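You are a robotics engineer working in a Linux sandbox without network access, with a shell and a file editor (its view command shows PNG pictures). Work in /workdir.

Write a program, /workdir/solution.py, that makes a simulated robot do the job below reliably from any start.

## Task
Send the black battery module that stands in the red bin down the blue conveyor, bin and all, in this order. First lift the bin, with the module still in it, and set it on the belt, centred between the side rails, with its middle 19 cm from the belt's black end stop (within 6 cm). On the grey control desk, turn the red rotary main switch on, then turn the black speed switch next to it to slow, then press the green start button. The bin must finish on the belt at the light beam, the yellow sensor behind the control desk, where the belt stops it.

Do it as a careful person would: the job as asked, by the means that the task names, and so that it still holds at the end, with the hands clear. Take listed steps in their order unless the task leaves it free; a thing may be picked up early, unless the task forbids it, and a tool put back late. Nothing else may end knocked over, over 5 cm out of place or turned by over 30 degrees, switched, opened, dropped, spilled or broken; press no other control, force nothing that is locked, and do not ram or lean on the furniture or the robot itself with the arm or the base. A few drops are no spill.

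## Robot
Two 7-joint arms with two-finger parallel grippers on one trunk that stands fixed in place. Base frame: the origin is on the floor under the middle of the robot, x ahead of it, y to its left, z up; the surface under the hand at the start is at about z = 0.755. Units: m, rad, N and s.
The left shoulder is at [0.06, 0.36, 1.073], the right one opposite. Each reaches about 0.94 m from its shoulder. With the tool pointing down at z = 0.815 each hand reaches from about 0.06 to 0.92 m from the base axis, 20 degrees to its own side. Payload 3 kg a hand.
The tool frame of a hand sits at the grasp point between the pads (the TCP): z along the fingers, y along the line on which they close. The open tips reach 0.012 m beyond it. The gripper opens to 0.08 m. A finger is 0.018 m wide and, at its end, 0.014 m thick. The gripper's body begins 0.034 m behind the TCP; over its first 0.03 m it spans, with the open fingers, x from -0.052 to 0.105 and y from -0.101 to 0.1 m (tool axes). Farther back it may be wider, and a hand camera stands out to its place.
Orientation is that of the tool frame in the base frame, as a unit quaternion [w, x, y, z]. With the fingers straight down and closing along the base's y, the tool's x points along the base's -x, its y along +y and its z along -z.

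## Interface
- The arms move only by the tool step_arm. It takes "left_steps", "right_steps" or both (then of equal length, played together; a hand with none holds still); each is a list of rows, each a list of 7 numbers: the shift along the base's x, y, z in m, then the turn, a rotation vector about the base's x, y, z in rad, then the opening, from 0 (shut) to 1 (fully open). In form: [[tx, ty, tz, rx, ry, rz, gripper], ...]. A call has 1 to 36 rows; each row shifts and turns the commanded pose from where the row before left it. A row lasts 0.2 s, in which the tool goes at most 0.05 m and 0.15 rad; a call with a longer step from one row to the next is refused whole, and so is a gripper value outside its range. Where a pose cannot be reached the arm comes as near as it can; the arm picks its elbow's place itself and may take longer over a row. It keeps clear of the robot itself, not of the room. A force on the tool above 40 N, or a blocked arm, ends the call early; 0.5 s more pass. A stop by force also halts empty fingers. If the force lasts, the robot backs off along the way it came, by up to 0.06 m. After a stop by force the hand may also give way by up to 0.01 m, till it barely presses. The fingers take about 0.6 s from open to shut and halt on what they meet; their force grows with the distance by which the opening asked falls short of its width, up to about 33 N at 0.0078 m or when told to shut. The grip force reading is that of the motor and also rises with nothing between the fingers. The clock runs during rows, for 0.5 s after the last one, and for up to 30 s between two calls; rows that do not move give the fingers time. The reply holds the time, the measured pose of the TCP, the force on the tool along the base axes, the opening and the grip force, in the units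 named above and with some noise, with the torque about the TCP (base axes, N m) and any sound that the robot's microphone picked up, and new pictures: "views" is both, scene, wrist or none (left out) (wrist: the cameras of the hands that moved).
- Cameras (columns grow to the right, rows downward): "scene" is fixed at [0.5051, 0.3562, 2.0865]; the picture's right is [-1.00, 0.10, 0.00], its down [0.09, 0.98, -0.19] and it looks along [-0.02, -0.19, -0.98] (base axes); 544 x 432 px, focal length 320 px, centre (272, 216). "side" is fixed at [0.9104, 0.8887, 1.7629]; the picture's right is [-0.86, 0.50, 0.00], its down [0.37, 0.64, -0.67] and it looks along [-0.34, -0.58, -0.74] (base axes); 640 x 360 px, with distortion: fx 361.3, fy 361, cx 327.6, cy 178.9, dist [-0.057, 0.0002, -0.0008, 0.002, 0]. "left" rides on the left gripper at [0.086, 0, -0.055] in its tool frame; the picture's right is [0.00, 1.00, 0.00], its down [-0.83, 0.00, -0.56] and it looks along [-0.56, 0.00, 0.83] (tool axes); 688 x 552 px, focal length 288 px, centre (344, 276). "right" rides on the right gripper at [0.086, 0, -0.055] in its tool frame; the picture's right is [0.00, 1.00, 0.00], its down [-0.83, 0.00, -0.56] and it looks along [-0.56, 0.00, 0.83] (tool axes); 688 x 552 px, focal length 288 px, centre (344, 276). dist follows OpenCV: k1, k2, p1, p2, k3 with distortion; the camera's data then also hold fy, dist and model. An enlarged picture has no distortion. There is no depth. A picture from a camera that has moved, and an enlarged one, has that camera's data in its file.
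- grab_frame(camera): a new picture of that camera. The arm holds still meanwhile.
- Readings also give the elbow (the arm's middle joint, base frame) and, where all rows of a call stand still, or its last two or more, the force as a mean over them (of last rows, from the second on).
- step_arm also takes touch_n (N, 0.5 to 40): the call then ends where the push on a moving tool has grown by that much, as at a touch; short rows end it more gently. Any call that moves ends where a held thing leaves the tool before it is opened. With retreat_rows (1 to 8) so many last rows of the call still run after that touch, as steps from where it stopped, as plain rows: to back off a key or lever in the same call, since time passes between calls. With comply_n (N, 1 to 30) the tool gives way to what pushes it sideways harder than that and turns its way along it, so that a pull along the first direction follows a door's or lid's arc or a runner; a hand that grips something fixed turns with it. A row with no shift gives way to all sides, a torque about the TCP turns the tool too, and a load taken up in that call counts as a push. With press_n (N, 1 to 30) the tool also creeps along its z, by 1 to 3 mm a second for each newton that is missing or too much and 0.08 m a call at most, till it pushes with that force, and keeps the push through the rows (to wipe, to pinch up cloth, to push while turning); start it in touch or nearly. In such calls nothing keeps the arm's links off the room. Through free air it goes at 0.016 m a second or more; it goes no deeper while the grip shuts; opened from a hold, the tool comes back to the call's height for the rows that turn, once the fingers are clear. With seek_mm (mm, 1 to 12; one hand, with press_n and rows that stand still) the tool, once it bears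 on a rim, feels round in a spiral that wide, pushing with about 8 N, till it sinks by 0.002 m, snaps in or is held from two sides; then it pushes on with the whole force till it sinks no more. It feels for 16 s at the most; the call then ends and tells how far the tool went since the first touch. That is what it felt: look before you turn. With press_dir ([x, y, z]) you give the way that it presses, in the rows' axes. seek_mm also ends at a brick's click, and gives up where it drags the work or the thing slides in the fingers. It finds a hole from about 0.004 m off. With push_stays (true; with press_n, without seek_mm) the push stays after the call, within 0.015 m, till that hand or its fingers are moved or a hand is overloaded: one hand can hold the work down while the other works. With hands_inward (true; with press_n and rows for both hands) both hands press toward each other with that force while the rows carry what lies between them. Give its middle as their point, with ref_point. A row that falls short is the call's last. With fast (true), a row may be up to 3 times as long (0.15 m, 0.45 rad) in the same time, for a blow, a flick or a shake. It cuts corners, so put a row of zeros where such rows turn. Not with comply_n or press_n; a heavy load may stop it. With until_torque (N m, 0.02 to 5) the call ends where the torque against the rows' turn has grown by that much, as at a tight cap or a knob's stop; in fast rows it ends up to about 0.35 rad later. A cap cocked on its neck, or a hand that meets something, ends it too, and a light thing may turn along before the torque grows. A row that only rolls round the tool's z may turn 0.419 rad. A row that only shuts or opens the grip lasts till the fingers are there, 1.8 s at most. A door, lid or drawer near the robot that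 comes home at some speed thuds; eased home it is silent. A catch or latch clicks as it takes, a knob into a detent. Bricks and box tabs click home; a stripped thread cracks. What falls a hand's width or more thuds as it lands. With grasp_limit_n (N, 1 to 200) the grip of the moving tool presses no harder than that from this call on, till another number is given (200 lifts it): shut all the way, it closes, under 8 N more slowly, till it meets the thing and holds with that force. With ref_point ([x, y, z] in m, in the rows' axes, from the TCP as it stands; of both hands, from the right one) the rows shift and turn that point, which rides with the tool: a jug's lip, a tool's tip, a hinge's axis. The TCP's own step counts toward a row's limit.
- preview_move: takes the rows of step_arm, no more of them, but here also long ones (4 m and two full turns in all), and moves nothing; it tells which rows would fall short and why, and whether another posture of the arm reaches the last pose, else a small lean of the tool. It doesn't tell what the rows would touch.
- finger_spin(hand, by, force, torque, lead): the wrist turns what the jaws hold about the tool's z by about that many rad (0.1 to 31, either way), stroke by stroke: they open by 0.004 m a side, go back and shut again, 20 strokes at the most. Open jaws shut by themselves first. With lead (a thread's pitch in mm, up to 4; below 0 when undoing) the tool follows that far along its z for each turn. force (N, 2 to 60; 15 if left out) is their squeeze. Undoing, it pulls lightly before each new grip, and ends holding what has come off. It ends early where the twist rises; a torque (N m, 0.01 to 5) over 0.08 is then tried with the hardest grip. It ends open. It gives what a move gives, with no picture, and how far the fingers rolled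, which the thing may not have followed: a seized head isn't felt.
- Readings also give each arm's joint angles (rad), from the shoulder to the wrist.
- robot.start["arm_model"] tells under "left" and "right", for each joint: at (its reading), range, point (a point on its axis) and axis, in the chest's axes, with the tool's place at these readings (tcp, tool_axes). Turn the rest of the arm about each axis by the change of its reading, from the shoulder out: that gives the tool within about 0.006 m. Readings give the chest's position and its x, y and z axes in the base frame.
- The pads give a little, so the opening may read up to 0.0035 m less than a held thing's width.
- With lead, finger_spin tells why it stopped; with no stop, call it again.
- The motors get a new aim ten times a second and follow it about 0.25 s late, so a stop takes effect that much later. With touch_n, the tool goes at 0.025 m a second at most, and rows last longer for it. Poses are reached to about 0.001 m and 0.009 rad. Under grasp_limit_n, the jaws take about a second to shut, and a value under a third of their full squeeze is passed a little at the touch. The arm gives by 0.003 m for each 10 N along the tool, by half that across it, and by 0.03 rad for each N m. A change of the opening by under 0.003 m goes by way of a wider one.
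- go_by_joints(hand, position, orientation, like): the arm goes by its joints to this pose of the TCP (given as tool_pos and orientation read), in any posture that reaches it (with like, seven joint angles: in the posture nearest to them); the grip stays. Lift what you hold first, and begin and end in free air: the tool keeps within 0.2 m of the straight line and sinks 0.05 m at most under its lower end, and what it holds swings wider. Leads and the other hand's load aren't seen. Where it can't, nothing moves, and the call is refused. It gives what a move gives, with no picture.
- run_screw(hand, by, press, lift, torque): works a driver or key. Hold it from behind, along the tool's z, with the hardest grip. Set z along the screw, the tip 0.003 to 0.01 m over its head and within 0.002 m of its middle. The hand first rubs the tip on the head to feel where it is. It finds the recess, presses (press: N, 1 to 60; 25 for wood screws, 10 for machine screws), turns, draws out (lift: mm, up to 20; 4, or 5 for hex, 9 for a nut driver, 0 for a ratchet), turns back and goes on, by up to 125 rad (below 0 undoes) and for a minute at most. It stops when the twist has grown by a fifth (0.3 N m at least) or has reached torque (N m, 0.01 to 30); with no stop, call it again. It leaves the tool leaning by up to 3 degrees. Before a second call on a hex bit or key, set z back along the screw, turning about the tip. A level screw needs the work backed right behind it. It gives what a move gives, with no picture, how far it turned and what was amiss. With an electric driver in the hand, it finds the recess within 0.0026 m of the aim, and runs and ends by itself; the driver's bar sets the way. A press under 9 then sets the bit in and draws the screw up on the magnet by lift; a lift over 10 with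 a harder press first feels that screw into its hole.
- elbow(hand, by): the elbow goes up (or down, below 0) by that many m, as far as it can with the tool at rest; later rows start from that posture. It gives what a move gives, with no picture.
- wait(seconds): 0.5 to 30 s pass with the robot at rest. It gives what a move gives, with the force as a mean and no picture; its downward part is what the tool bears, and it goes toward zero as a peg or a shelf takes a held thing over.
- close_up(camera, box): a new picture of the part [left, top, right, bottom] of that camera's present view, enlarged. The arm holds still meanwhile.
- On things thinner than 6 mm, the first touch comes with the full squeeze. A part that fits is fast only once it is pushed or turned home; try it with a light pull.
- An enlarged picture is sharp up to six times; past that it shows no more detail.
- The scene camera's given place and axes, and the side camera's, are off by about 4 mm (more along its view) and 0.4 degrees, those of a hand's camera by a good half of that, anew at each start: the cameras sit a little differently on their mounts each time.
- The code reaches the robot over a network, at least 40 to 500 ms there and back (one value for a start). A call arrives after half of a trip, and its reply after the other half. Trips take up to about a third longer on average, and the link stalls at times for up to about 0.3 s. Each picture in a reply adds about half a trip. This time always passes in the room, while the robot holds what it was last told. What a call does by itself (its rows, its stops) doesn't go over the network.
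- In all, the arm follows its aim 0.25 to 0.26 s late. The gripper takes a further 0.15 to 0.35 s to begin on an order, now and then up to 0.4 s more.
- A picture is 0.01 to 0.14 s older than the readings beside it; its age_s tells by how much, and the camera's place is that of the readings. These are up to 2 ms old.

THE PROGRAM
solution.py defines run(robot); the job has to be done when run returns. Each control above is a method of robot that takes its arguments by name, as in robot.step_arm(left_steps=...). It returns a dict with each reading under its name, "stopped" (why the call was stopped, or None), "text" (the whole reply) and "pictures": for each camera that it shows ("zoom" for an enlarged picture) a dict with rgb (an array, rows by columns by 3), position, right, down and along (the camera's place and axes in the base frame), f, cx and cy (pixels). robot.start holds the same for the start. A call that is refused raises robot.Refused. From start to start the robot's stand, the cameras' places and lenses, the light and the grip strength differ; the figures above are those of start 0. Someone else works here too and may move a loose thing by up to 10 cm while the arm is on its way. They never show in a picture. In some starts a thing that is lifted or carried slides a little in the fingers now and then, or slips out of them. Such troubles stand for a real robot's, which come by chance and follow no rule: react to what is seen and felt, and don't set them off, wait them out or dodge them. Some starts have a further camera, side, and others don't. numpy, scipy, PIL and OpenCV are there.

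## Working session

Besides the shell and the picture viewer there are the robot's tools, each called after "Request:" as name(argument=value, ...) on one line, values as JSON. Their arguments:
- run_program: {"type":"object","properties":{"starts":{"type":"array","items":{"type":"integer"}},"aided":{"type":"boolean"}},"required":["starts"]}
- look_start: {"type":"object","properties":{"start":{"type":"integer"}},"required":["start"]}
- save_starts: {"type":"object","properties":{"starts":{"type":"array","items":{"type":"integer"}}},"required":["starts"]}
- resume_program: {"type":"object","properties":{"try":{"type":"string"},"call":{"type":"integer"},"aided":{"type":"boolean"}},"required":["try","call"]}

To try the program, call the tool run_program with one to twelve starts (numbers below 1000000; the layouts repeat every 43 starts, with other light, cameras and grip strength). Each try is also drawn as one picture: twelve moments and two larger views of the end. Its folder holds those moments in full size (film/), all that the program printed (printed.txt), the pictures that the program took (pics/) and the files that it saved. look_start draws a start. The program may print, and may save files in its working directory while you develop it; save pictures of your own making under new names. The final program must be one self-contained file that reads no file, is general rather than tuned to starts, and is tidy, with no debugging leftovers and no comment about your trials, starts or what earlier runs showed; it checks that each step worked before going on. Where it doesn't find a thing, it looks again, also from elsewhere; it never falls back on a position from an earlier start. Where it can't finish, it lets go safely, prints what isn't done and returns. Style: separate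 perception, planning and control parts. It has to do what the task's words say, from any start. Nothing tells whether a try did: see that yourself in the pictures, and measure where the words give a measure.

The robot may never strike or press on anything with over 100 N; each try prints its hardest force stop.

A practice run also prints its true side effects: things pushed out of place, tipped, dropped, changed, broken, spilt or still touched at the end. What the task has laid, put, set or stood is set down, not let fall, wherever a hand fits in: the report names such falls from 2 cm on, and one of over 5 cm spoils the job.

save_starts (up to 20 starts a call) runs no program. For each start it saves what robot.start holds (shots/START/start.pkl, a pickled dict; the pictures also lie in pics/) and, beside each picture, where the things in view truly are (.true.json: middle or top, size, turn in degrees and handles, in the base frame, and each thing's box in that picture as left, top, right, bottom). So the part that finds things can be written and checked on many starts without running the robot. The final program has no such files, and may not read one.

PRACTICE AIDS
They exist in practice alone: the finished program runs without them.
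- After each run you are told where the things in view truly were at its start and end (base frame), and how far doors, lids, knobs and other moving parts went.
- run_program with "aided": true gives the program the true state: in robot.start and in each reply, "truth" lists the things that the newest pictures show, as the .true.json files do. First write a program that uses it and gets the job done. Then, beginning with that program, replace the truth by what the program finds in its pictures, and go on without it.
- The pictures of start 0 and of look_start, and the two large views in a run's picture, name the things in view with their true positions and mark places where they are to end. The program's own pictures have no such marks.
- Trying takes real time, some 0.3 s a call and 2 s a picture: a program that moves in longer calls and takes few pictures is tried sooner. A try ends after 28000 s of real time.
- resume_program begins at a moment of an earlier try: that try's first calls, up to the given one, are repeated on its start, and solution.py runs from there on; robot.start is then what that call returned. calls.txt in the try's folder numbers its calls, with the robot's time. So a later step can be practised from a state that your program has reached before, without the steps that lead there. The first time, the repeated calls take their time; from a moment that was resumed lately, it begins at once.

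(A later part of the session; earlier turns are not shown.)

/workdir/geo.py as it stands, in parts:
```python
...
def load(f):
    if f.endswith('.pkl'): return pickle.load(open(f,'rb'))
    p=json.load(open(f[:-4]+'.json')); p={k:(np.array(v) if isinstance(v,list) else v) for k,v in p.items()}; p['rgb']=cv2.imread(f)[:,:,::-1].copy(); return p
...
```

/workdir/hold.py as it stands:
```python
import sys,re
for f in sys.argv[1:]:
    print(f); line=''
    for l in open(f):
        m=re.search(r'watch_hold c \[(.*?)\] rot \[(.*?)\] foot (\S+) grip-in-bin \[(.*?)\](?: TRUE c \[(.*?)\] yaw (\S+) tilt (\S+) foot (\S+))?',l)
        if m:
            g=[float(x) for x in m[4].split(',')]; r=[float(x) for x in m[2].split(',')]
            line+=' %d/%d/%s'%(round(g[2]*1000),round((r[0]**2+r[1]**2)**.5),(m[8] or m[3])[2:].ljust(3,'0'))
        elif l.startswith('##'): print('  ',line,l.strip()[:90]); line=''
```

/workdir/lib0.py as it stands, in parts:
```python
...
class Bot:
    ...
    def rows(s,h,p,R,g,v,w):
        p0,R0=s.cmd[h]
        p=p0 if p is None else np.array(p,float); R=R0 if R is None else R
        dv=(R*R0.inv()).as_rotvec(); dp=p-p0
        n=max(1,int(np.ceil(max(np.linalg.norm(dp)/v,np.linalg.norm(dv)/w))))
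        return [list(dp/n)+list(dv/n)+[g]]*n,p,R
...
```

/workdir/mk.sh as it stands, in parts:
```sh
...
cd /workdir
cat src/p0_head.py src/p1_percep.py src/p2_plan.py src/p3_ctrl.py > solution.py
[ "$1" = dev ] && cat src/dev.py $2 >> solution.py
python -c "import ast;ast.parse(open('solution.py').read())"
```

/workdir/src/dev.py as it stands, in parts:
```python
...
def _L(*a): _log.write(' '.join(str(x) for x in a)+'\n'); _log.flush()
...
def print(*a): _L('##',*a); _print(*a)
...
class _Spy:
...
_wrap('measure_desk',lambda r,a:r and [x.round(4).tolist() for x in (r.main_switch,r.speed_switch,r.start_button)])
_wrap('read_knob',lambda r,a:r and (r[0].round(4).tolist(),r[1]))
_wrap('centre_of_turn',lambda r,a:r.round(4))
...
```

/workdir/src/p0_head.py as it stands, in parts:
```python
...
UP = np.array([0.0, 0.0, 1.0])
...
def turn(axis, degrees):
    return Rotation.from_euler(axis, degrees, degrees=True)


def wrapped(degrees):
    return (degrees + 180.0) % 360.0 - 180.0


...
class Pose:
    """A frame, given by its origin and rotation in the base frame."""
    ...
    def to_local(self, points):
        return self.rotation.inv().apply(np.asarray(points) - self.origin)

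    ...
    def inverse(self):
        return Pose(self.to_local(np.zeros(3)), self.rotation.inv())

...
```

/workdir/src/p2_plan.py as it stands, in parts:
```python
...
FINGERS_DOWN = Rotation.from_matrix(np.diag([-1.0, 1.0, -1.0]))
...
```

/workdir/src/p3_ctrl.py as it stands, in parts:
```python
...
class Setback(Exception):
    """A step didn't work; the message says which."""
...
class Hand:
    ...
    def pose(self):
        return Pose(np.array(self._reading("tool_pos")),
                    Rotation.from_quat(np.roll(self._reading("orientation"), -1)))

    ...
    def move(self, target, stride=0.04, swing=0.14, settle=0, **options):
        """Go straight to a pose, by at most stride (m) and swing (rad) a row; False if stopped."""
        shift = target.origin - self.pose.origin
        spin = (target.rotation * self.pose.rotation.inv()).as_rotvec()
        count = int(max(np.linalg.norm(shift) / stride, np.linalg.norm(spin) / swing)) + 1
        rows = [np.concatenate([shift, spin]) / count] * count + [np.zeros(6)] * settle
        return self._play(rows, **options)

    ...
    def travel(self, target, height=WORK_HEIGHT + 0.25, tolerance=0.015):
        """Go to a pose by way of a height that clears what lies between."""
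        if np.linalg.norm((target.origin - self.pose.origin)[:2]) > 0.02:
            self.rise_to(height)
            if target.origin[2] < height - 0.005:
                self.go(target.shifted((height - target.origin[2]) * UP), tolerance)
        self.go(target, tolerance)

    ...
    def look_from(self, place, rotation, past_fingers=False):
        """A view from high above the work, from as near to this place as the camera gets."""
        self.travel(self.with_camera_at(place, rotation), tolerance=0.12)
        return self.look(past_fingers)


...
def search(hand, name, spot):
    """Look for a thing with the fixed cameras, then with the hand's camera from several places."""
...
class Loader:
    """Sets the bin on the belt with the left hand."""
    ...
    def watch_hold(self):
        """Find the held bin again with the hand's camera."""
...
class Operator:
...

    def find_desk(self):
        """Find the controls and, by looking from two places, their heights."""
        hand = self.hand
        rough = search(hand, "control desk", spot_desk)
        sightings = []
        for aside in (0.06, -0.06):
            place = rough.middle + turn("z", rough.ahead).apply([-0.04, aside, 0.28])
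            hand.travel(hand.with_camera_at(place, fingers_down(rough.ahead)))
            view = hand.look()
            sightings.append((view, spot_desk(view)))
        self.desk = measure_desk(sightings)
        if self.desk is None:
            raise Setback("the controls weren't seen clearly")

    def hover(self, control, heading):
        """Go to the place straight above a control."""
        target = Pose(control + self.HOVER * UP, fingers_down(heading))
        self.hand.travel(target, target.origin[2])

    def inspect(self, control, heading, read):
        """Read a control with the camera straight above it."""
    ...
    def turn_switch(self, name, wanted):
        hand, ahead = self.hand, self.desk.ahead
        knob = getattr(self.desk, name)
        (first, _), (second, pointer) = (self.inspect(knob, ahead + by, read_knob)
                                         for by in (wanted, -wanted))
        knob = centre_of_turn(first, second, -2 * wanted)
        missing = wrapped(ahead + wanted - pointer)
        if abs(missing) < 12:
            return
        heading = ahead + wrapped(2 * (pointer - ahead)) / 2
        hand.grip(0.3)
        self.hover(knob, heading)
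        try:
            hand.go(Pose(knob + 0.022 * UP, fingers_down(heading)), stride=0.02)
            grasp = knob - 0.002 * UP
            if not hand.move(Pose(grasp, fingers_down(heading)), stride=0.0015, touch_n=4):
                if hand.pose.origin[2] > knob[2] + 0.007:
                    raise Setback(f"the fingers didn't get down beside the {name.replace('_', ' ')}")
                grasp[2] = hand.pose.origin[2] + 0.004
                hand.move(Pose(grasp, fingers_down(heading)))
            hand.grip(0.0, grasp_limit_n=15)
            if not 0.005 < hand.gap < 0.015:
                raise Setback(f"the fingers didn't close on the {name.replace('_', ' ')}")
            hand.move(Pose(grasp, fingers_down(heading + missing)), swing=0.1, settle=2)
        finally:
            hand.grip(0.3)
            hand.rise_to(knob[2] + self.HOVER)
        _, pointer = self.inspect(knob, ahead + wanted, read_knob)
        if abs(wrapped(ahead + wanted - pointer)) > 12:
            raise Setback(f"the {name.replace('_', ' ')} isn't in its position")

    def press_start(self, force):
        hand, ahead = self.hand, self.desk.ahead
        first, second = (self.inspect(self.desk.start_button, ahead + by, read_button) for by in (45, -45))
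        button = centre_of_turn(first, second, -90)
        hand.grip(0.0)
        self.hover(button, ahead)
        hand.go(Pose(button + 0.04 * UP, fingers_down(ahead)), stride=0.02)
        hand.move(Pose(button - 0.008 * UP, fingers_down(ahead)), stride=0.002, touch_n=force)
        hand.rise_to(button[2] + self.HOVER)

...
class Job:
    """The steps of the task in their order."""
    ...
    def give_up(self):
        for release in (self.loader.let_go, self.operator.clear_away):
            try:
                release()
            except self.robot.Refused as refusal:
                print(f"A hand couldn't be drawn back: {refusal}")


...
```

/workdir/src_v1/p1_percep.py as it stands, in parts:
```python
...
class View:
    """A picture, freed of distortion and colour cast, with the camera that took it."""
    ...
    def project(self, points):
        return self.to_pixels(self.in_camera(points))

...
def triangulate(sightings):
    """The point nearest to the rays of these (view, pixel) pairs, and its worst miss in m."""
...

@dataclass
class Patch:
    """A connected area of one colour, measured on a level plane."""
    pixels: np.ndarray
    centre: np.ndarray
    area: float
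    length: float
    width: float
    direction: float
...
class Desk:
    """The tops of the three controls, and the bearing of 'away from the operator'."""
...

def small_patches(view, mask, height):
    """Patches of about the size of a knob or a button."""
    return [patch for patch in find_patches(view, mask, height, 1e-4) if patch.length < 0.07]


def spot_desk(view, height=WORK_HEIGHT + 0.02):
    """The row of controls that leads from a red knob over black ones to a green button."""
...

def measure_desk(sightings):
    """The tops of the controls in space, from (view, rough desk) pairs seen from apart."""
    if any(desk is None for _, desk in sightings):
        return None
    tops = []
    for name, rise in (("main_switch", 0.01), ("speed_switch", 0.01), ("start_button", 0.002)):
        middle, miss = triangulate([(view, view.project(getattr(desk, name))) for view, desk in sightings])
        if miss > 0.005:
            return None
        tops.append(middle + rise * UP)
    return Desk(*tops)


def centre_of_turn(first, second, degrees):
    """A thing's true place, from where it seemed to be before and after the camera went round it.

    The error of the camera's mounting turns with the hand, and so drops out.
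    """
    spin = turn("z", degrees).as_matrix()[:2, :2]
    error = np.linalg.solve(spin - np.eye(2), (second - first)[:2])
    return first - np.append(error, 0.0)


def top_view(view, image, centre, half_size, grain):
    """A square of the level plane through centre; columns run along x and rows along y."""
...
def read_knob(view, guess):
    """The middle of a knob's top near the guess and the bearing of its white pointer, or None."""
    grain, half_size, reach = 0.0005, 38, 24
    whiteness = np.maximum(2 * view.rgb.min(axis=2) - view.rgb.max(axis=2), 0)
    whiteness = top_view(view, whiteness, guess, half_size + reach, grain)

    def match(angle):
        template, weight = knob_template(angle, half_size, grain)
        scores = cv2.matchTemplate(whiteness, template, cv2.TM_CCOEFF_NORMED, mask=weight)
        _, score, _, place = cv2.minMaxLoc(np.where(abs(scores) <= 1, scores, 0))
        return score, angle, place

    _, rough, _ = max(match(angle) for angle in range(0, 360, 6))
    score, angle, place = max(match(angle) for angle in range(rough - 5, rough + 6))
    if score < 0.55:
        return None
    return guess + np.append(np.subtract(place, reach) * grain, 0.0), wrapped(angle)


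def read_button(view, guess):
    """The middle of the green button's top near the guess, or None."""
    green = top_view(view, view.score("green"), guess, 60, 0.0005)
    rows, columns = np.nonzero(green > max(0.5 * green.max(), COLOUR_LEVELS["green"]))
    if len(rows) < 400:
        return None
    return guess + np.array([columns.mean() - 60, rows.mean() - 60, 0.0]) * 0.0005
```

Request:
run_program(starts=[7,14,11,13,15,16], aided=true)

```text
start 7: the program ran to its end; ended at 213 s after 140 calls; force stops 0; side effects: none; picture: runs/017_start7/film.png
truly, at the start (base frame, m): reject bin middle [0.58, 0.7, 0.831], turned 0.0 degrees; conveyor loading spot top [0.835, 0.28, 0.76], turned -90.0 degrees; bench main switch middle [0.505, -0.44, 0.769], turned to -45.0 degrees (shut -45.0, open 45.0); belt speed switch middle [0.505, -0.37, 0.769], turned to 45.0 degrees (shut -45.0, open 45.0); belt start button middle [0.505, -0.16, 0.765], slid to -0.0 (shut 0.0, open 0.004); conveyor light beam top [0.835, -0.32, 0.76], turned -90.0 degrees; bench emergency stop middle [0.6, -0.42, 0.789], slid to 0.0 (shut 0.0, open 0.008); belt direction switch middle [0.505, -0.295, 0.769], turned to 45.0 degrees (shut -45.0, open 45.0); belt stop button middle [0.505, -0.22, 0.765], slid to -0.0 (shut 0.0, open 0.004); test button middle [0.525, 0.0, 0.75], slid to -0.0 (shut 0.0, open 0.004); rag middle [0.62, 0.36, 0.708], its own corners [[0.557, 0.424, 0.706], [0.556, 0.418, 0.708], [0.56, 0.418, 0.709], [0.563, 0.422, 0.711]], 27% lying open
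truly, at the end (base frame, m): reject bin middle [0.833, -0.257, 0.82], turned 0.0 degrees; conveyor loading spot top [0.835, 0.28, 0.76], turned -90.0 degrees; bench main switch middle [0.505, -0.44, 0.769], turned to 45.0 degrees (shut -45.0, open 45.0); belt speed switch middle [0.505, -0.37, 0.769], turned to -44.2 degrees (shut -45.0, open 45.0); belt start button middle [0.505, -0.16, 0.765], slid to -0.0 (shut 0.0, open 0.004); conveyor light beam top [0.835, -0.32, 0.76], turned -90.0 degrees; sprung contact pin middle [0.56, 0.135, 0.739], slid to -0.0 (shut 0.0, open 0.003); sprung contact pin middle [0.56, 0.112, 0.739], slid to -0.0 (shut 0.0, open 0.003); test button middle [0.525, 0.0, 0.75], slid to -0.0 (shut 0.0, open 0.004); bench emergency stop middle [0.6, -0.42, 0.789], slid to 0.0 (shut 0.0, open 0.008); belt direction switch middle [0.505, -0.295, 0.769], turned to 45.0 degrees (shut -45.0, open 45.0); belt stop button middle [0.505, -0.22, 0.765], slid to -0.0 (shut 0.0, open 0.004); rag middle [0.62, 0.36, 0.708], its own corners [[0.557, 0.424, 0.706], [0.556, 0.418, 0.708], [0.56, 0.418, 0.709], [0.563, 0.422, 0.711]], 27% lying open; battery module middle [0.835, -0.186, 0.844], turned -92.0 degrees
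truly, parts that move: bench main switch turns from -45 (shut) to 45 (open) degrees: -45 at the start, -45 to 45 on the way, 45 at the end; belt speed switch turns from -45 (shut) to 45 (open) degrees: 45 at the start, -44.3 to 45 on the way, -44.2 at the end; belt start button slides from 0 (shut) to 4 (open) mm: -0 at the start, -0 to 3 on the way, -0 at the end; bench emergency stop slides from 0 (shut) to 8 (open) mm: 0 at the start, 0 to 0 on the way, 0 at the end; belt direction switch turns from -45 (shut) to 45 (open) degrees: 45 at the start, 45 to 45 on the way, 45 at the end; belt stop button slides from 0 (shut) to 4 (open) mm: -0 at the start, -0 to -0 on the way, -0 at the end; test button slides from 0 (shut) to 4 (open) mm: -0 at the start, -0 to -0 on the way, -0 at the end; charger switch turns from -45 (shut) to 45 (open) degrees: -45 at the start, -45 to -45 on the way, -45 at the end
Trying again: the bin slid in the fingers.
Done: the bin stands on the belt at the light beam.

start 14: the program ran to its end; ended at 183 s after 118 calls; force stops 0; side effects: none; picture: runs/017_start14/film.png
truly, at the start (base frame, m): reject bin middle [0.58, 0.65, 0.831], turned 0.0 degrees; conveyor loading spot top [0.835, 0.23, 0.76], turned -90.0 degrees; bench main switch middle [0.505, -0.49, 0.769], turned to -45.0 degrees (shut -45.0, open 45.0); belt speed switch middle [0.505, -0.42, 0.769], turned to 45.0 degrees (shut -45.0, open 45.0); belt start button middle [0.505, -0.21, 0.765], slid to -0.0 (shut 0.0, open 0.004); conveyor light beam top [0.835, -0.37, 0.76], turned -90.0 degrees; battery module middle [0.58, 0.72, 0.855], turned -90.0 degrees; belt direction switch middle [0.505, -0.345, 0.769], turned to 45.0 degrees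 (shut -45.0, open 45.0); belt stop button middle [0.505, -0.27, 0.765], slid to -0.0 (shut 0.0, open 0.004); bench emergency stop middle [0.6, -0.47, 0.789], slid to 0.0 (shut 0.0, open 0.008); small wooden pallet middle [0.65, 0.7, 0.738], turned -90.0 degrees; rag middle [0.62, 0.31, 0.708], its own corners [[0.557, 0.374, 0.706], [0.556, 0.368, 0.708], [0.56, 0.368, 0.709], [0.563, 0.372, 0.711]], 27% lying open
truly, at the end (base frame, m): reject bin middle [0.837, -0.305, 0.82], turned 1.0 degrees; conveyor loading spot top [0.835, 0.23, 0.76], turned -90.0 degrees; bench main switch middle [0.505, -0.49, 0.769], turned to 45.0 degrees (shut -45.0, open 45.0); belt speed switch middle [0.505, -0.42, 0.769], turned to -44.4 degrees (shut -45.0, open 45.0); belt start button middle [0.505, -0.21, 0.765], slid to -0.0 (shut 0.0, open 0.004); conveyor light beam top [0.835, -0.37, 0.76], turned -90.0 degrees; small wooden pallet middle [0.65, 0.7, 0.738], turned -90.0 degrees; bench emergency stop middle [0.6, -0.47, 0.789], slid to 0.0 (shut 0.0, open 0.008); belt direction switch middle [0.505, -0.345, 0.769], turned to 45.0 degrees (shut -45.0, open 45.0); belt stop button middle [0.505, -0.27, 0.765], slid to -0.0 (shut 0.0, open 0.004); rag middle [0.62, 0.31, 0.708], its own corners [[0.557, 0.374, 0.706], [0.556, 0.368, 0.708], [0.56, 0.368, 0.709], [0.563, 0.372, 0.711]], 27% lying open; battery module middle [0.836, -0.235, 0.844], turned -89.0 degrees
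truly, parts that move: bench main switch turns from -45 (shut) to 45 (open) degrees: -45 at the start, -45 to 45 on the way, 45 at the end; belt speed switch turns from -45 (shut) to 45 (open) degrees: 45 at the start, -44.4 to 45 on the way, -44.4 at the end; belt start button slides from 0 (shut) to 4 (open) mm: -0 at the start, -0 to 3.1 on the way, -0 at the end; belt direction switch turns from -45 (shut) to 45 (open) degrees: 45 at the start, 45 to 45 on the way, 45 at the end; belt stop button slides from 0 (shut) to 4 (open) mm: -0 at the start, -0 to -0 on the way, -0 at the end; bench emergency stop slides from 0 (shut) to 8 (open) mm: 0 at the start, 0 to 0 on the way, 0 at the end; test button slides from 0 (shut) to 4 (open) mm: -0 at the start, -0 to -0 on the way, -0 at the end; sprung contact pin slides from 0 (shut) to 3 (open) mm: -0 at the start, -0 to -0 on the way, -0 at the end
Done: the bin stands on the belt at the light beam.

start 11: the program ran to its end; ended at 203 s after 116 calls; force stops 0; side effects: none; picture: runs/017_start11/film.png
truly, at the start (base frame, m): reject bin middle [0.58, 0.65, 0.831], turned 0.0 degrees; conveyor loading spot top [0.835, 0.23, 0.76], turned -90.0 degrees; bench main switch middle [0.505, -0.49, 0.769], turned to -45.0 degrees (shut -45.0, open 45.0); belt speed switch middle [0.505, -0.42, 0.769], turned to 45.0 degrees (shut -45.0, open 45.0); belt start button middle [0.505, -0.21, 0.765], slid to -0.0 (shut 0.0, open 0.004); conveyor light beam top [0.835, -0.37, 0.76], turned -90.0 degrees; bench emergency stop middle [0.6, -0.47, 0.789], slid to 0.0 (shut 0.0, open 0.008); belt direction switch middle [0.505, -0.345, 0.769], turned to 45.0 degrees (shut -45.0, open 45.0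); battery module middle [0.58, 0.72, 0.855], turned -90.0 degrees; belt stop button middle [0.505, -0.27, 0.765], slid to -0.0 (shut 0.0, open 0.004)
truly, at the end (base frame, m): reject bin middle [0.835, -0.306, 0.82], turned 1.0 degrees; conveyor loading spot top [0.835, 0.23, 0.76], turned -90.0 degrees; bench main switch middle [0.505, -0.49, 0.769], turned to 45.0 degrees (shut -45.0, open 45.0); belt speed switch middle [0.505, -0.42, 0.769], turned to -44.3 degrees (shut -45.0, open 45.0); belt start button middle [0.505, -0.21, 0.765], slid to -0.0 (shut 0.0, open 0.004); conveyor light beam top [0.835, -0.37, 0.76], turned -90.0 degrees; bench emergency stop middle [0.6, -0.47, 0.789], slid to 0.0 (shut 0.0, open 0.008); belt direction switch middle [0.505, -0.345, 0.769], turned to 45.0 degrees (shut -45.0, open 45.0); belt stop button middle [0.505, -0.27, 0.765], slid to -0.0 (shut 0.0, open 0.004); battery module middle [0.835, -0.236, 0.844], turned -90.0 degrees
truly, parts that move: bench main switch turns from -45 (shut) to 45 (open) degrees: -45 at the start, -45 to 45 on the way, 45 at the end; belt speed switch turns from -45 (shut) to 45 (open) degrees: 45 at the start, -44.3 to 45 on the way, -44.3 at the end; belt start button slides from 0 (shut) to 4 (open) mm: -0 at the start, -0 to 3.1 on the way, -0 at the end; bench emergency stop slides from 0 (shut) to 8 (open) mm: 0 at the start, 0 to 0 on the way, 0 at the end; belt direction switch turns from -45 (shut) to 45 (open) degrees: 45 at the start, 45 to 45 on the way, 45 at the end; belt stop button slides from 0 (shut) to 4 (open) mm: -0 at the start, -0 to -0 on the way, -0 at the end; charger switch turns from -45 (shut) to 45 (open) degrees: -45 at the start, -45 to -45 on the way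, -45 at the end; test button slides from 0 (shut) to 4 (open) mm: -0 at the start, -0 to -0 on the way, -0 at the end
Done: the bin stands on the belt at the light beam.

start 13: the program ran to its end; ended at 180 s after 119 calls; force stops 0; side effects: none; picture: runs/017_start13/film.png
truly, at the start (base frame, m): reject bin middle [0.58, 0.7, 0.831], turned 0.0 degrees; conveyor loading spot top [0.835, 0.28, 0.76], turned -90.0 degrees; bench main switch middle [0.505, -0.44, 0.769], turned to -45.0 degrees (shut -45.0, open 45.0); belt speed switch middle [0.505, -0.37, 0.769], turned to 45.0 degrees (shut -45.0, open 45.0); belt start button middle [0.505, -0.16, 0.765], slid to -0.0 (shut 0.0, open 0.004); conveyor light beam top [0.835, -0.32, 0.76], turned -90.0 degrees; belt direction switch middle [0.505, -0.295, 0.769], turned to 45.0 degrees (shut -45.0, open 45.0); belt stop button middle [0.505, -0.22, 0.765], slid to -0.0 (shut 0.0, open 0.004); test button middle [0.525, 0.0, 0.75], slid to -0.0 (shut 0.0, open 0.004); bench emergency stop middle [0.6, -0.42, 0.789], slid to 0.0 (shut 0.0, open 0.008); rag middle [0.62, 0.36, 0.708], its own corners [[0.557, 0.424, 0.706], [0.556, 0.418, 0.708], [0.56, 0.418, 0.709], [0.563, 0.422, 0.711]], 27% lying open
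truly, at the end (base frame, m): reject bin middle [0.837, -0.258, 0.82], turned 1.0 degrees; conveyor loading spot top [0.835, 0.28, 0.76], turned -90.0 degrees; bench main switch middle [0.505, -0.44, 0.769], turned to 45.0 degrees (shut -45.0, open 45.0); belt speed switch middle [0.505, -0.37, 0.769], turned to -44.3 degrees (shut -45.0, open 45.0); belt start button middle [0.505, -0.16, 0.765], slid to -0.0 (shut 0.0, open 0.004); conveyor light beam top [0.835, -0.32, 0.76], turned -90.0 degrees; sprung contact pin middle [0.56, 0.112, 0.739], slid to -0.0 (shut 0.0, open 0.003); sprung contact pin middle [0.56, 0.135, 0.739], slid to -0.0 (shut 0.0, open 0.003); test button middle [0.525, 0.0, 0.75], slid to -0.0 (shut 0.0, open 0.004); bench emergency stop middle [0.6, -0.42, 0.789], slid to 0.0 (shut 0.0, open 0.008); belt direction switch middle [0.505, -0.295, 0.769], turned to 45.0 degrees (shut -45.0, open 45.0); rag middle [0.62, 0.36, 0.708], its own corners [[0.557, 0.424, 0.706], [0.556, 0.418, 0.708], [0.56, 0.418, 0.709], [0.563, 0.422, 0.711]], 27% lying open; belt stop button middle [0.505, -0.22, 0.765], slid to -0.0 (shut 0.0, open 0.004); battery module middle [0.836, -0.188, 0.844], turned -89.0 degrees
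truly, parts that move: bench main switch turns from -45 (shut) to 45 (open) degrees: -45 at the start, -45 to 45 on the way, 45 at the end; belt speed switch turns from -45 (shut) to 45 (open) degrees: 45 at the start, -44.3 to 45 on the way, -44.3 at the end; belt start button slides from 0 (shut) to 4 (open) mm: -0 at the start, -0 to 3 on the way, -0 at the end; belt direction switch turns from -45 (shut) to 45 (open) degrees: 45 at the start, 45 to 45 on the way, 45 at the end; belt stop button slides from 0 (shut) to 4 (open) mm: -0 at the start, -0 to -0 on the way, -0 at the end; test button slides from 0 (shut) to 4 (open) mm: -0 at the start, -0 to -0 on the way, -0 at the end; bench emergency stop slides from 0 (shut) to 8 (open) mm: 0 at the start, 0 to 0 on the way, 0 at the end; charger switch turns from -45 (shut) to 45 (open) degrees: -45 at the start, -45 to -45 on the way, -45 at the end
Done: the bin stands on the belt at the light beam.

start 15: the program ran to its end; ended at 191 s after 118 calls; force stops 0; side effects: none; picture: runs/017_start15/film.png
truly, at the start (base frame, m): reject bin middle [0.58, 0.6, 0.831], turned 0.0 degrees; conveyor loading spot top [0.835, 0.18, 0.76], turned -90.0 degrees; bench main switch middle [0.505, -0.54, 0.769], turned to -45.0 degrees (shut -45.0, open 45.0); belt speed switch middle [0.505, -0.47, 0.769], turned to 45.0 degrees (shut -45.0, open 45.0); belt start button middle [0.505, -0.26, 0.765], slid to -0.0 (shut 0.0, open 0.004); conveyor light beam top [0.835, -0.42, 0.76], turned -90.0 degrees; belt direction switch middle [0.505, -0.395, 0.769], turned to 45.0 degrees (shut -45.0, open 45.0); belt stop button middle [0.505, -0.32, 0.765], slid to -0.0 (shut 0.0, open 0.004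); test button middle [0.525, -0.1, 0.75], slid to -0.0 (shut 0.0, open 0.004); bench emergency stop middle [0.6, -0.52, 0.789], slid to 0.0 (shut 0.0, open 0.008)
truly, at the end (base frame, m): reject bin middle [0.834, -0.357, 0.82], turned 1.0 degrees; conveyor loading spot top [0.835, 0.18, 0.76], turned -90.0 degrees; bench main switch middle [0.505, -0.54, 0.769], turned to 45.0 degrees (shut -45.0, open 45.0); belt speed switch middle [0.505, -0.47, 0.769], turned to -44.3 degrees (shut -45.0, open 45.0); belt start button middle [0.505, -0.26, 0.765], slid to -0.0 (shut 0.0, open 0.004); conveyor light beam top [0.835, -0.42, 0.76], turned -90.0 degrees; sprung contact pin middle [0.56, 0.035, 0.739], slid to -0.0 (shut 0.0, open 0.003); sprung contact pin middle [0.56, 0.012, 0.739], slid to -0.0 (shut 0.0, open 0.003); test button middle [0.525, -0.1, 0.75], slid to -0.0 (shut 0.0, open 0.004); bench emergency stop middle [0.6, -0.52, 0.789], slid to 0.0 (shut 0.0, open 0.008); belt direction switch middle [0.505, -0.395, 0.769], turned to 45.0 degrees (shut -45.0, open 45.0); belt stop button middle [0.505, -0.32, 0.765], slid to -0.0 (shut 0.0, open 0.004)
truly, parts that move: bench main switch turns from -45 (shut) to 45 (open) degrees: -45 at the start, -45 to 45 on the way, 45 at the end; belt speed switch turns from -45 (shut) to 45 (open) degrees: 45 at the start, -44.3 to 45 on the way, -44.3 at the end; belt start button slides from 0 (shut) to 4 (open) mm: -0 at the start, -0 to 3.2 on the way, -0 at the end; belt direction switch turns from -45 (shut) to 45 (open) degrees: 45 at the start, 45 to 45 on the way, 45 at the end; belt stop button slides from 0 (shut) to 4 (open) mm: -0 at the start, -0 to -0 on the way, -0 at the end; test button slides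 from 0 (shut) to 4 (open) mm: -0 at the start, -0 to -0 on the way, -0 at the end; bench emergency stop slides from 0 (shut) to 8 (open) mm: 0 at the start, 0 to 0 on the way, 0 at the end; charger switch turns from -45 (shut) to 45 (open) degrees: -45 at the start, -45 to -45 on the way, -45 at the end
Done: the bin stands on the belt at the light beam.

start 16: the program ran to its end; ended at 213 s after 116 calls; force stops 0; side effects: none; picture: runs/017_start16/film.png
truly, at the start (base frame, m): reject bin middle [0.58, 0.7, 0.831], turned 0.0 degrees; conveyor loading spot top [0.835, 0.28, 0.76], turned -90.0 degrees; bench main switch middle [0.505, -0.44, 0.769], turned to -45.0 degrees (shut -45.0, open 45.0); belt speed switch middle [0.505, -0.37, 0.769], turned to 45.0 degrees (shut -45.0, open 45.0); belt start button middle [0.505, -0.16, 0.765], slid to -0.0 (shut 0.0, open 0.004); conveyor light beam top [0.835, -0.32, 0.76], turned -90.0 degrees; test button middle [0.525, 0.0, 0.75], slid to -0.0 (shut 0.0, open 0.004); belt direction switch middle [0.505, -0.295, 0.769], turned to 45.0 degrees (shut -45.0, open 45.0); belt stop button middle [0.505, -0.22, 0.765], slid to -0.0 (shut 0.0, open 0.004); bench emergency stop middle [0.6, -0.42, 0.789], slid to 0.0 (shut 0.0, open 0.008); rag middle [0.62, 0.36, 0.708], its own corners [[0.557, 0.424, 0.706], [0.556, 0.418, 0.708], [0.56, 0.418, 0.709], [0.563, 0.422, 0.711]], 27% lying open
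truly, at the end (base frame, m): reject bin middle [0.835, -0.257, 0.82], turned 1.0 degrees; conveyor loading spot top [0.835, 0.28, 0.76], turned -90.0 degrees; bench main switch middle [0.505, -0.44, 0.769], turned to 45.0 degrees (shut -45.0, open 45.0); belt speed switch middle [0.505, -0.37, 0.769], turned to -44.6 degrees (shut -45.0, open 45.0); belt start button middle [0.505, -0.16, 0.765], slid to -0.0 (shut 0.0, open 0.004); conveyor light beam top [0.835, -0.32, 0.76], turned -90.0 degrees; sprung contact pin middle [0.56, 0.112, 0.739], slid to -0.0 (shut 0.0, open 0.003); sprung contact pin middle [0.56, 0.135, 0.739], slid to -0.0 (shut 0.0, open 0.003); test button middle [0.525, 0.0, 0.75], slid to -0.0 (shut 0.0, open 0.004); bench emergency stop middle [0.6, -0.42, 0.789], slid to 0.0 (shut 0.0, open 0.008); belt direction switch middle [0.505, -0.295, 0.769], turned to 45.0 degrees (shut -45.0, open 45.0); belt stop button middle [0.505, -0.22, 0.765], slid to -0.0 (shut 0.0, open 0.004); rag middle [0.62, 0.36, 0.708], its own corners [[0.557, 0.424, 0.706], [0.556, 0.418, 0.708], [0.56, 0.418, 0.709], [0.563, 0.422, 0.711]], 27% lying open; battery module middle [0.834, -0.187, 0.844], turned -89.0 degrees
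truly, parts that move: bench main switch turns from -45 (shut) to 45 (open) degrees: -45 at the start, -45 to 45 on the way, 45 at the end; belt speed switch turns from -45 (shut) to 45 (open) degrees: 45 at the start, -44.6 to 45 on the way, -44.6 at the end; belt start button slides from 0 (shut) to 4 (open) mm: -0 at the start, -0 to 3.1 on the way, -0 at the end; test button slides from 0 (shut) to 4 (open) mm: -0 at the start, -0 to -0 on the way, -0 at the end; belt direction switch turns from -45 (shut) to 45 (open) degrees: 45 at the start, 45 to 45 on the way, 45 at the end; belt stop button slides from 0 (shut) to 4 (open) mm: -0 at the start, -0 to -0 on the way, -0 at the end; bench emergency stop slides from 0 (shut) to 8 (open) mm: 0 at the start, 0 to 0 on the way, 0 at the end; charger switch turns from -45 (shut) to 45 (open) degrees: -45 at the start, -45 to -45 on the way, -45 at the end
Done: the bin stands on the belt at the light beam.
```

```bash
cd /workdir; python hold.py runs/017_start*/log.txt; for f in runs/017_start*/log.txt; do echo $f $(grep agree $f | awk '{print $2}' | sort -n | sed -n '1p;$p'); grep -h "measure_desk" $f; grep -c "stopped in" $f; done; grep -B12 -A14 "## Trying" runs/017_start7/log.txt | grep -v -e " pic " -e agree | cut -c1-235
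```

```text
runs/017_start11/log.txt
    86/0/771 87/3/790 86/0/788 88/0/792 88/3/788 87/0/791 88/0/788 87/0/789 88/1/809 88/0/807 88/1/808 88/0/807 88/0/805 88/0/803 88/0/805 89/1/805 90/0/803 90/2/773 91/0/774 ## Done: the bin stands on the belt at the light beam.
runs/017_start13/log.txt
    85/2/771 84/2/786 84/1/789 86/3/780 87/1/786 86/1/786 87/1/788 88/1/790 88/1/810 88/0/807 88/1/806 90/3/805 90/0/806 90/0/804 90/0/805 88/0/805 88/0/803 91/1/772 91/0/773 ## Done: the bin stands on the belt at the light beam.
runs/017_start14/log.txt
    88/1/771 89/2/790 89/0/790 90/1/789 89/1/792 88/1/789 88/0/788 88/0/789 90/0/807 89/0/809 89/0/808 89/1/806 88/0/804 89/0/806 89/1/805 90/1/802 92/1/805 92/2/774 92/0/772 ## Done: the bin stands on the belt at the light beam.
runs/017_start15/log.txt
    84/2/771 84/3/787 86/1/790 85/0/793 84/1/790 84/1/788 83/0/790 84/0/790 84/2/806 85/1/806 84/0/811 85/0/804 85/0/803 85/0/804 85/0/805 86/1/804 88/1/800 87/1/773 87/0/772 ## Done: the bin stands on the belt at the light beam.
runs/017_start16/log.txt
    87/2/771 87/3/786 88/0/793 88/0/790 88/0/790 88/0/790 86/1/789 87/0/788 88/1/809 88/0/811 88/0/809 88/0/807 88/0/804 88/1/805 88/1/804 90/1/806 91/1/804 90/1/774 90/0/774 ## Done: the bin stands on the belt at the light beam.
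runs/017_start7/log.txt
    82/2/771 82/2/784 83/0/790 96/0/771 ## Trying again: the bin slid in the fingers.
    82/2/771 82/2/783 82/1/792 82/0/790 82/1/790 82/0/789 82/1/786 82/0/789 82/0/805 82/1/807 82/0/806 82/1/804 82/0/803 84/2/795 84/1/804 85/0/805 85/0/802 85/1/803 87/0/804 87/1/776 87/0/773 ## Done: the bin stands on the belt at the light beam.
runs/017_start11/log.txt 0.56 0.80
   = measure_desk [[0.5012, -0.4872, 0.7808], [0.5044, -0.4192, 0.7806], [0.5053, -0.2093, 0.7627]]
3
runs/017_start13/log.txt 0.58 0.80
   = measure_desk [[0.5001, -0.439, 0.7769], [0.5057, -0.3704, 0.7726], [0.5049, -0.1588, 0.7591]]
5
runs/017_start14/log.txt 0.56 0.79
   = measure_desk [[0.5055, -0.4858, 0.7803], [0.5089, -0.4179, 0.7798], [0.5101, -0.2077, 0.7602]]
3
runs/017_start15/log.txt 0.64 0.81
   = measure_desk [[0.498, -0.5418, 0.7825], [0.5015, -0.4725, 0.7849], [0.5027, -0.2624, 0.7644]]
3
runs/017_start16/log.txt 0.62 0.83
   = measure_desk [[0.4994, -0.4376, 0.785], [0.5027, -0.3687, 0.7871], [0.5048, -0.1579, 0.7662]]
3
runs/017_start7/log.txt 0.52 0.79
   = measure_desk [[0.5049, -0.4393, 0.7845], [0.5081, -0.3707, 0.7867], [0.5093, -0.1609, 0.7617]]
6
   = watch_hold c [0.5707, 0.6964, 0.8526] rot [-0.2, -1.8, -2.8] foot 0.790 grip-in-bin [-0.0816, 0.024, 0.0822] TRUE c [0.574, 0.695, 0.847] yaw -2.0 tilt 2 foot 0.784 mod [0.575, 0.765, 0.871]
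21 step l t 27.5 p [0.4951, 0.7266, 0.8782] F [0.3, -0.5, -10.3] M [-0.16, 0.85, 0.0] gap 0.0111 22.8  
   = watch_hold c [0.577, 0.7017, 0.856] rot [-0.3, -0.3, -0.2] foot 0.795 grip-in-bin [-0.0818, 0.0245, 0.0827] TRUE c [0.58, 0.7, 0.851] yaw 0.0 tilt 0 foot 0.79 mod [0.579, 0.771, 0.874]
23 step l t 29.4 p [0.5097, 0.7275, 0.8801] F [0.4, -0.7, -0.2] M [-0.03, 0.01, 0.0] gap 0.0206 0.9 {'touch_n': 5} stopped in row 5 (left hand): the force on the tool changed by as much as was asked; the commanded p
   = watch_hold c [0.5964, 0.7012, 0.8435] rot [0.0, 0.1, 0.4] foot 0.783 grip-in-bin [-0.0866, 0.027, 0.0964] TRUE c [0.596, 0.702, 0.831] yaw 0.0 tilt 0 foot 0.771 mod [0.6, 0.773, 0.855]
25 wait l t 30.9 p [0.5087, 0.7267, 0.8805] F [4.0, 0.2, 5.8] M [0.02, 0.42, -0.01] gap 0.0104 23.6 {'seconds': 0.5} 
26 step l t 33.3 p [0.5089, 0.7268, 0.8805] F [0.4, 0.4, 0.2] M [0.0, -0.04, 0.01] gap 0.0484 0.0  
27 step l t 35.0 p [0.5095, 0.7275, 1.0021] F [-0.6, -0.9, -0.3] M [0.03, -0.01, 0.01] gap 0.0484 0.0  
## Trying again: the bin slid in the fingers.
28 step l t 36.2 p [0.5905, 0.6924, 1.0775] F [-0.8, 1.1, 1.0] M [0.0, 0.01, 0.01] gap 0.0484 0.1  
   = measure_bin c [0.5905, 0.7006, 0.8415] rot [0.0, 0.0, 0.2] foot 0.781 TRUE c [0.593, 0.702, 0.831] yaw 0.0 tilt 0 foot 0.771 mod [0.596, 0.773, 0.855]
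30 step l t 38.1 p [0.5904, 0.6922, 1.0773] F [-0.4, -0.6, -0.3] M [0.02, 0.01, 0.0] gap 0.0484 0.1  
   = find_module [0.002 0.073]
   = plan_grasp [0.5064 0.7304 0.8684]
31 step l t 39.6 p [0.5075, 0.7294, 1.0068] F [1.3, -0.3, 0.1] M [0.02, 0.07, 0.05] gap 0.0484 0.0  
   = measure_bin c [0.5894, 0.7028, 0.838] rot [-0.0, 0.0, 0.2] foot 0.778 TRUE c [0.593, 0.702, 0.831] yaw 0.0 tilt 0 foot 0.771 mod [0.596, 0.773, 0.855]
   = find_module [-0.001  0.073]
   = plan_grasp [0.5053 0.7325 0.865 ]
33 step l t 41.3 p [0.5058, 0.7319, 0.9322] F [-0.5, 0.0, 0.7] M [-0.02, 0.03, 0.02] gap 0.0484 0.0  
   = measure_bin c [0.5903, 0.703, 0.8361] rot [-0.0, 0.0, 0.3] foot 0.776 TRUE c [0.593, 0.702, 0.831] yaw 0.0 tilt 0 foot 0.771 mod [0.596, 0.773, 0.855]
```

```bash
cd /workdir; grep "step r" runs/017_start13/log.txt | grep "stopped" | cut -c1-200; cat > t6.py <<'E'
exec(open('src/p0_head.py').read()+open('src/p1_percep.py').read())
import geo,glob,sys
for d in sorted(glob.glob('runs/01[5-9]_*')):
    fs=sorted(glob.glob(d+'/pics/*_right.png'))[1:3]
    if len(fs)<2: continue
    vs=[View(geo.load(f),400) for f in fs]; k=measure_desk([(v,spot_desk(v)) for v in vs])
    out=[]
    for n,rd in (('main_switch',read_knob),('speed_switch',read_knob),('start_button',read_button)):
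        g=getattr(k,n); rs=[rd(v,g) for v in vs]
        if any(r is None for r in rs): out.append('%.4f None'%g[2]); continue
        ps=[r[0] if rd is read_knob else r for r in rs]
        p,m=triangulate([(v,v.project(q)) for v,q in zip(vs,ps)])
        out.append('%.4f>%.4f (%.1f)'%(g[2],p[2],m*1000))
    print(d,*out,sep='  ')
E
python t6.py
```

```text
80 step r t 109.8 p [0.5018, -0.4397, 0.7764] F [0.5, -0.1, 0.2] M [0.0, -0.01, 0.0] gap 0.0236 0.1 {'touch_n': 4} stopped in row 17 (right hand): the force on the tool changed by as much as was asked
95 step r t 137.1 p [0.5063, -0.3689, 0.7763] F [0.1, 0.2, -0.6] M [0.02, 0.0, 0.03] gap 0.0243 0.1 {'touch_n': 4} stopped in row 14 (right hand): the force on the tool changed by as much as was asked
112 step r t 167.1 p [0.5043, -0.1623, 0.7791] F [-0.6, -1.0, 2.9] M [0.01, 0.02, -0.04] gap 0.0003 0.0 {'touch_n': 8} stopped in row 13 (right hand): the force on the tool changed by as much as was a
runs/015_start3  0.7810>0.7866 (0.2)  0.7832>0.7866 (0.2)  0.7649>0.7666 (0.2)
runs/015_start5  0.7818>0.7826 (0.5)  0.7767>0.7821 (0.0)  0.7590>0.7609 (0.2)
runs/016_start10  0.7792>0.7849 (0.2)  0.7814>0.7849 (0.2)  0.7621>0.7631 (0.1)
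runs/016_start11  0.7788>0.7834 (0.3)  0.7806>0.7839 (0.2)  0.7633>0.7644 (0.2)
runs/016_start12  0.7808>0.7854 (0.2)  0.7835>0.7836 (0.2)  0.7607>0.7622 (0.1)
runs/016_start13  0.7767>0.7815 (0.2)  0.7788>0.7801 (0.2)  0.7604>0.7622 (0.1)
runs/016_start8  0.7853>0.7855 (0.2)  0.7846>0.7847 (0.0)  0.7621>0.7638 (0.0)
runs/016_start9  0.7848>0.7859 (0.0)  0.7853>0.7864 (0.0)  0.7637>0.7652 (0.0)
runs/017_start11  0.7809>0.7834 (0.2)  0.7809>0.7833 (0.2)  0.7627>0.7643 (0.0)
runs/017_start13  0.7783>0.7795 (0.3)  0.7784>0.7808 (0.0)  0.7591>0.7614 (0.0)
runs/017_start14  0.7804>0.7826 (0.0)  0.7798>0.7832 (0.0)  0.7602>0.7621 (0.1)
runs/017_start15  0.7825>0.7847 (0.0)  0.7841>0.7853 (0.0)  0.7644>0.7664 (0.1)
runs/017_start16  0.7850>0.7895 (0.2)  0.7875>0.7886 (0.0)  0.7662>0.7679 (0.1)
runs/017_start7  0.7845>0.7864 (0.5)  0.7869>0.7857 (0.3)  0.7616>0.7642 (0.3)
```

```bash
cd /workdir; python - <<'E'
s=open('src/p1_percep.py').read()
old=s[s.index("def measure_desk"):s.index("def centre_of_turn")]
s=s.replace(old,'''def measure_desk(sightings):
    """The tops of the controls in space, from (view, rough desk) pairs seen from apart."""
    views, desks = zip(*sightings)
    if any(desk is None for desk in desks):
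        return None

    def in_space(places):
        return triangulate([(view, view.project(place)) for view, place in zip(views, places)])

    tops = []
    for name, read, rise in (("main_switch", read_knob, 0.01), ("speed_switch", read_knob, 0.01),
                             ("start_button", read_button, 0.0)):
        middle, _ = in_space([getattr(desk, name) for desk in desks])
        readings = [read(view, middle + rise * UP) for view in views]
        if any(reading is None for reading in readings):
            return None
        top, miss = in_space([reading.centre for reading in readings])
        if miss > 0.003:
            return None
        tops.append(top)
    return Desk(*tops)


''')
s=s.replace('''def small_patches(''','''@dataclass
class Reading:
    """The middle of a control's top and, for a knob, the bearing of its white pointer."""
    centre: np.ndarray
    pointer: float = 0.0


def small_patches(''')
s=s.replace('''    """The middle of a knob's top near the guess and the bearing of its white pointer, or None."""''','''    """The knob near the guess, by its white pointer; None if there is none."""''')
s=s.replace("    return guess + np.append(np.subtract(place, reach) * grain, 0.0), wrapped(angle)","    return Reading(guess + np.append(np.subtract(place, reach) * grain, 0.0), wrapped(angle))")
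s=s.replace('''    """The middle of the green button's top near the guess, or None."""''','''    """The green button near the guess; None if there is none."""''')
s=s.replace("    return guess + np.array([columns.mean() - 60, rows.mean() - 60, 0.0]) * 0.0005","    return Reading(guess + np.array([columns.mean() - 60, rows.mean() - 60, 0.0]) * 0.0005)")
open('src/p1_percep.py','w').write(s)

s=open('src/p3_ctrl.py').read()
old=s[s.index("    def find_desk"):s.index("    def hover(")]
s=s.replace(old,'''    def find_desk(self):
        """Find the controls and, by looking from two places, their heights."""
        rough = search(self.hand, "control desk", spot_desk)
        facing = turn("z", rough.ahead)
        for back, apart, height in ((0.04, 0.06, 0.28), (0.0, 0.04, 0.26), (0.08, 0.05, 0.31)):
            views = [self.hand.look_from(rough.middle + facing.apply([-back, aside, height]),
                                         facing * FINGERS_DOWN) for aside in (apart, -apart)]
            self.desk = measure_desk([(view, spot_desk(view)) for view in views])
            if self.desk is not None:
                return
        self.hand.travel(self.hand.home)
        raise Setback("the controls weren't seen clearly")

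''')
s=s.replace('''        (first, _), (second, pointer) = (self.inspect(knob, ahead + by, read_knob)
                                         for by in (wanted, -wanted))
        knob = centre_of_turn(first, second, -2 * wanted)
''','''        first, second = (self.inspect(knob, ahead + by, read_knob) for by in (wanted, -wanted))
        knob, pointer = centre_of_turn(first.centre, second.centre, -2 * wanted), second.pointer
''')
s=s.replace('''        _, pointer = self.inspect(knob, ahead + wanted, read_knob)
''','''        pointer = self.inspect(knob, ahead + wanted, read_knob).pointer
''')
s=s.replace("centre_of_turn(first, second, -90)","centre_of_turn(first.centre, second.centre, -90)")
s=s.replace("grasp = knob - 0.002 * UP","grasp = knob - 0.003 * UP")
open('src/p3_ctrl.py','w').write(s)
s=open('src/dev.py').read()
s=s.replace("r and (r[0].round(4).tolist(),r[1])","r and (r.centre.round(4).tolist(),r.pointer)")
open('src/dev.py','w').write(s)
E
cat > mkinj.py <<'E'
import sys,pickle
cases=dict(a.split('=') for a in sys.argv[1:])
m={tuple(pickle.load(open(f'shots/{k}/start.pkl','rb'))['left_tool_pos']):[float(x) for x in v.split(',')] for k,v in cases.items()}
m={tuple(round(float(x),3) for x in k):v for k,v in m.items()}
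open('src/inj.py','w').write('''
_CASES=%r
_bring=Loader.bring_bin
def _bring_bin(self,pose,first_hold,**o):
    if not hasattr(self,'_todo'):
        p=np.array(self.hand.robot.start['left_tool_pos']); self._todo=list(_CASES[min(_CASES,key=lambda k:np.linalg.norm(p-k))])
    y=self.belt.pose.to_local(pose.origin)[1]
    if 'touch_n' in o and self._todo and y<self._todo[0]:
        y0=self.belt.pose.to_local(self.bin.origin)[1]; yy=self._todo.pop(0)
        f=np.clip((y0-yy)/(y0-y),0,1)
        self.hand.move(Pose(self.bin.origin+f*(pose.origin-self.bin.origin),pose.rotation)*self.held.inverse(),stride=0.005)
        _L('## INJECT at',yy)
        self.hand.reply=self.hand.robot.step_arm(left_steps=[[0,-0.003,0,0,0,0,0.3]]*3+[[0]*7]*2)
        self.watch_hold()
        raise Setback('injected')
    return _bring(self,pose,first_hold,**o)
Loader.bring_bin=_bring_bin
def run(robot):
    job=Job(_Spy(robot))
    try: job.loader.load(); print('loaded')
    except Setback as e: print('FAILED',e); job.give_up()
'''%m)
E
python mkinj.py 19=0.205 22=0.15 20=0.09 21=0.03 25=-0.02 23=-0.07 24=-0.12 28=-0.155; ./mk.sh dev src/inj.py; python t6.py 2>&1 | tail -1
```

```text
TypeError: 'Reading' object is not subscriptable
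```

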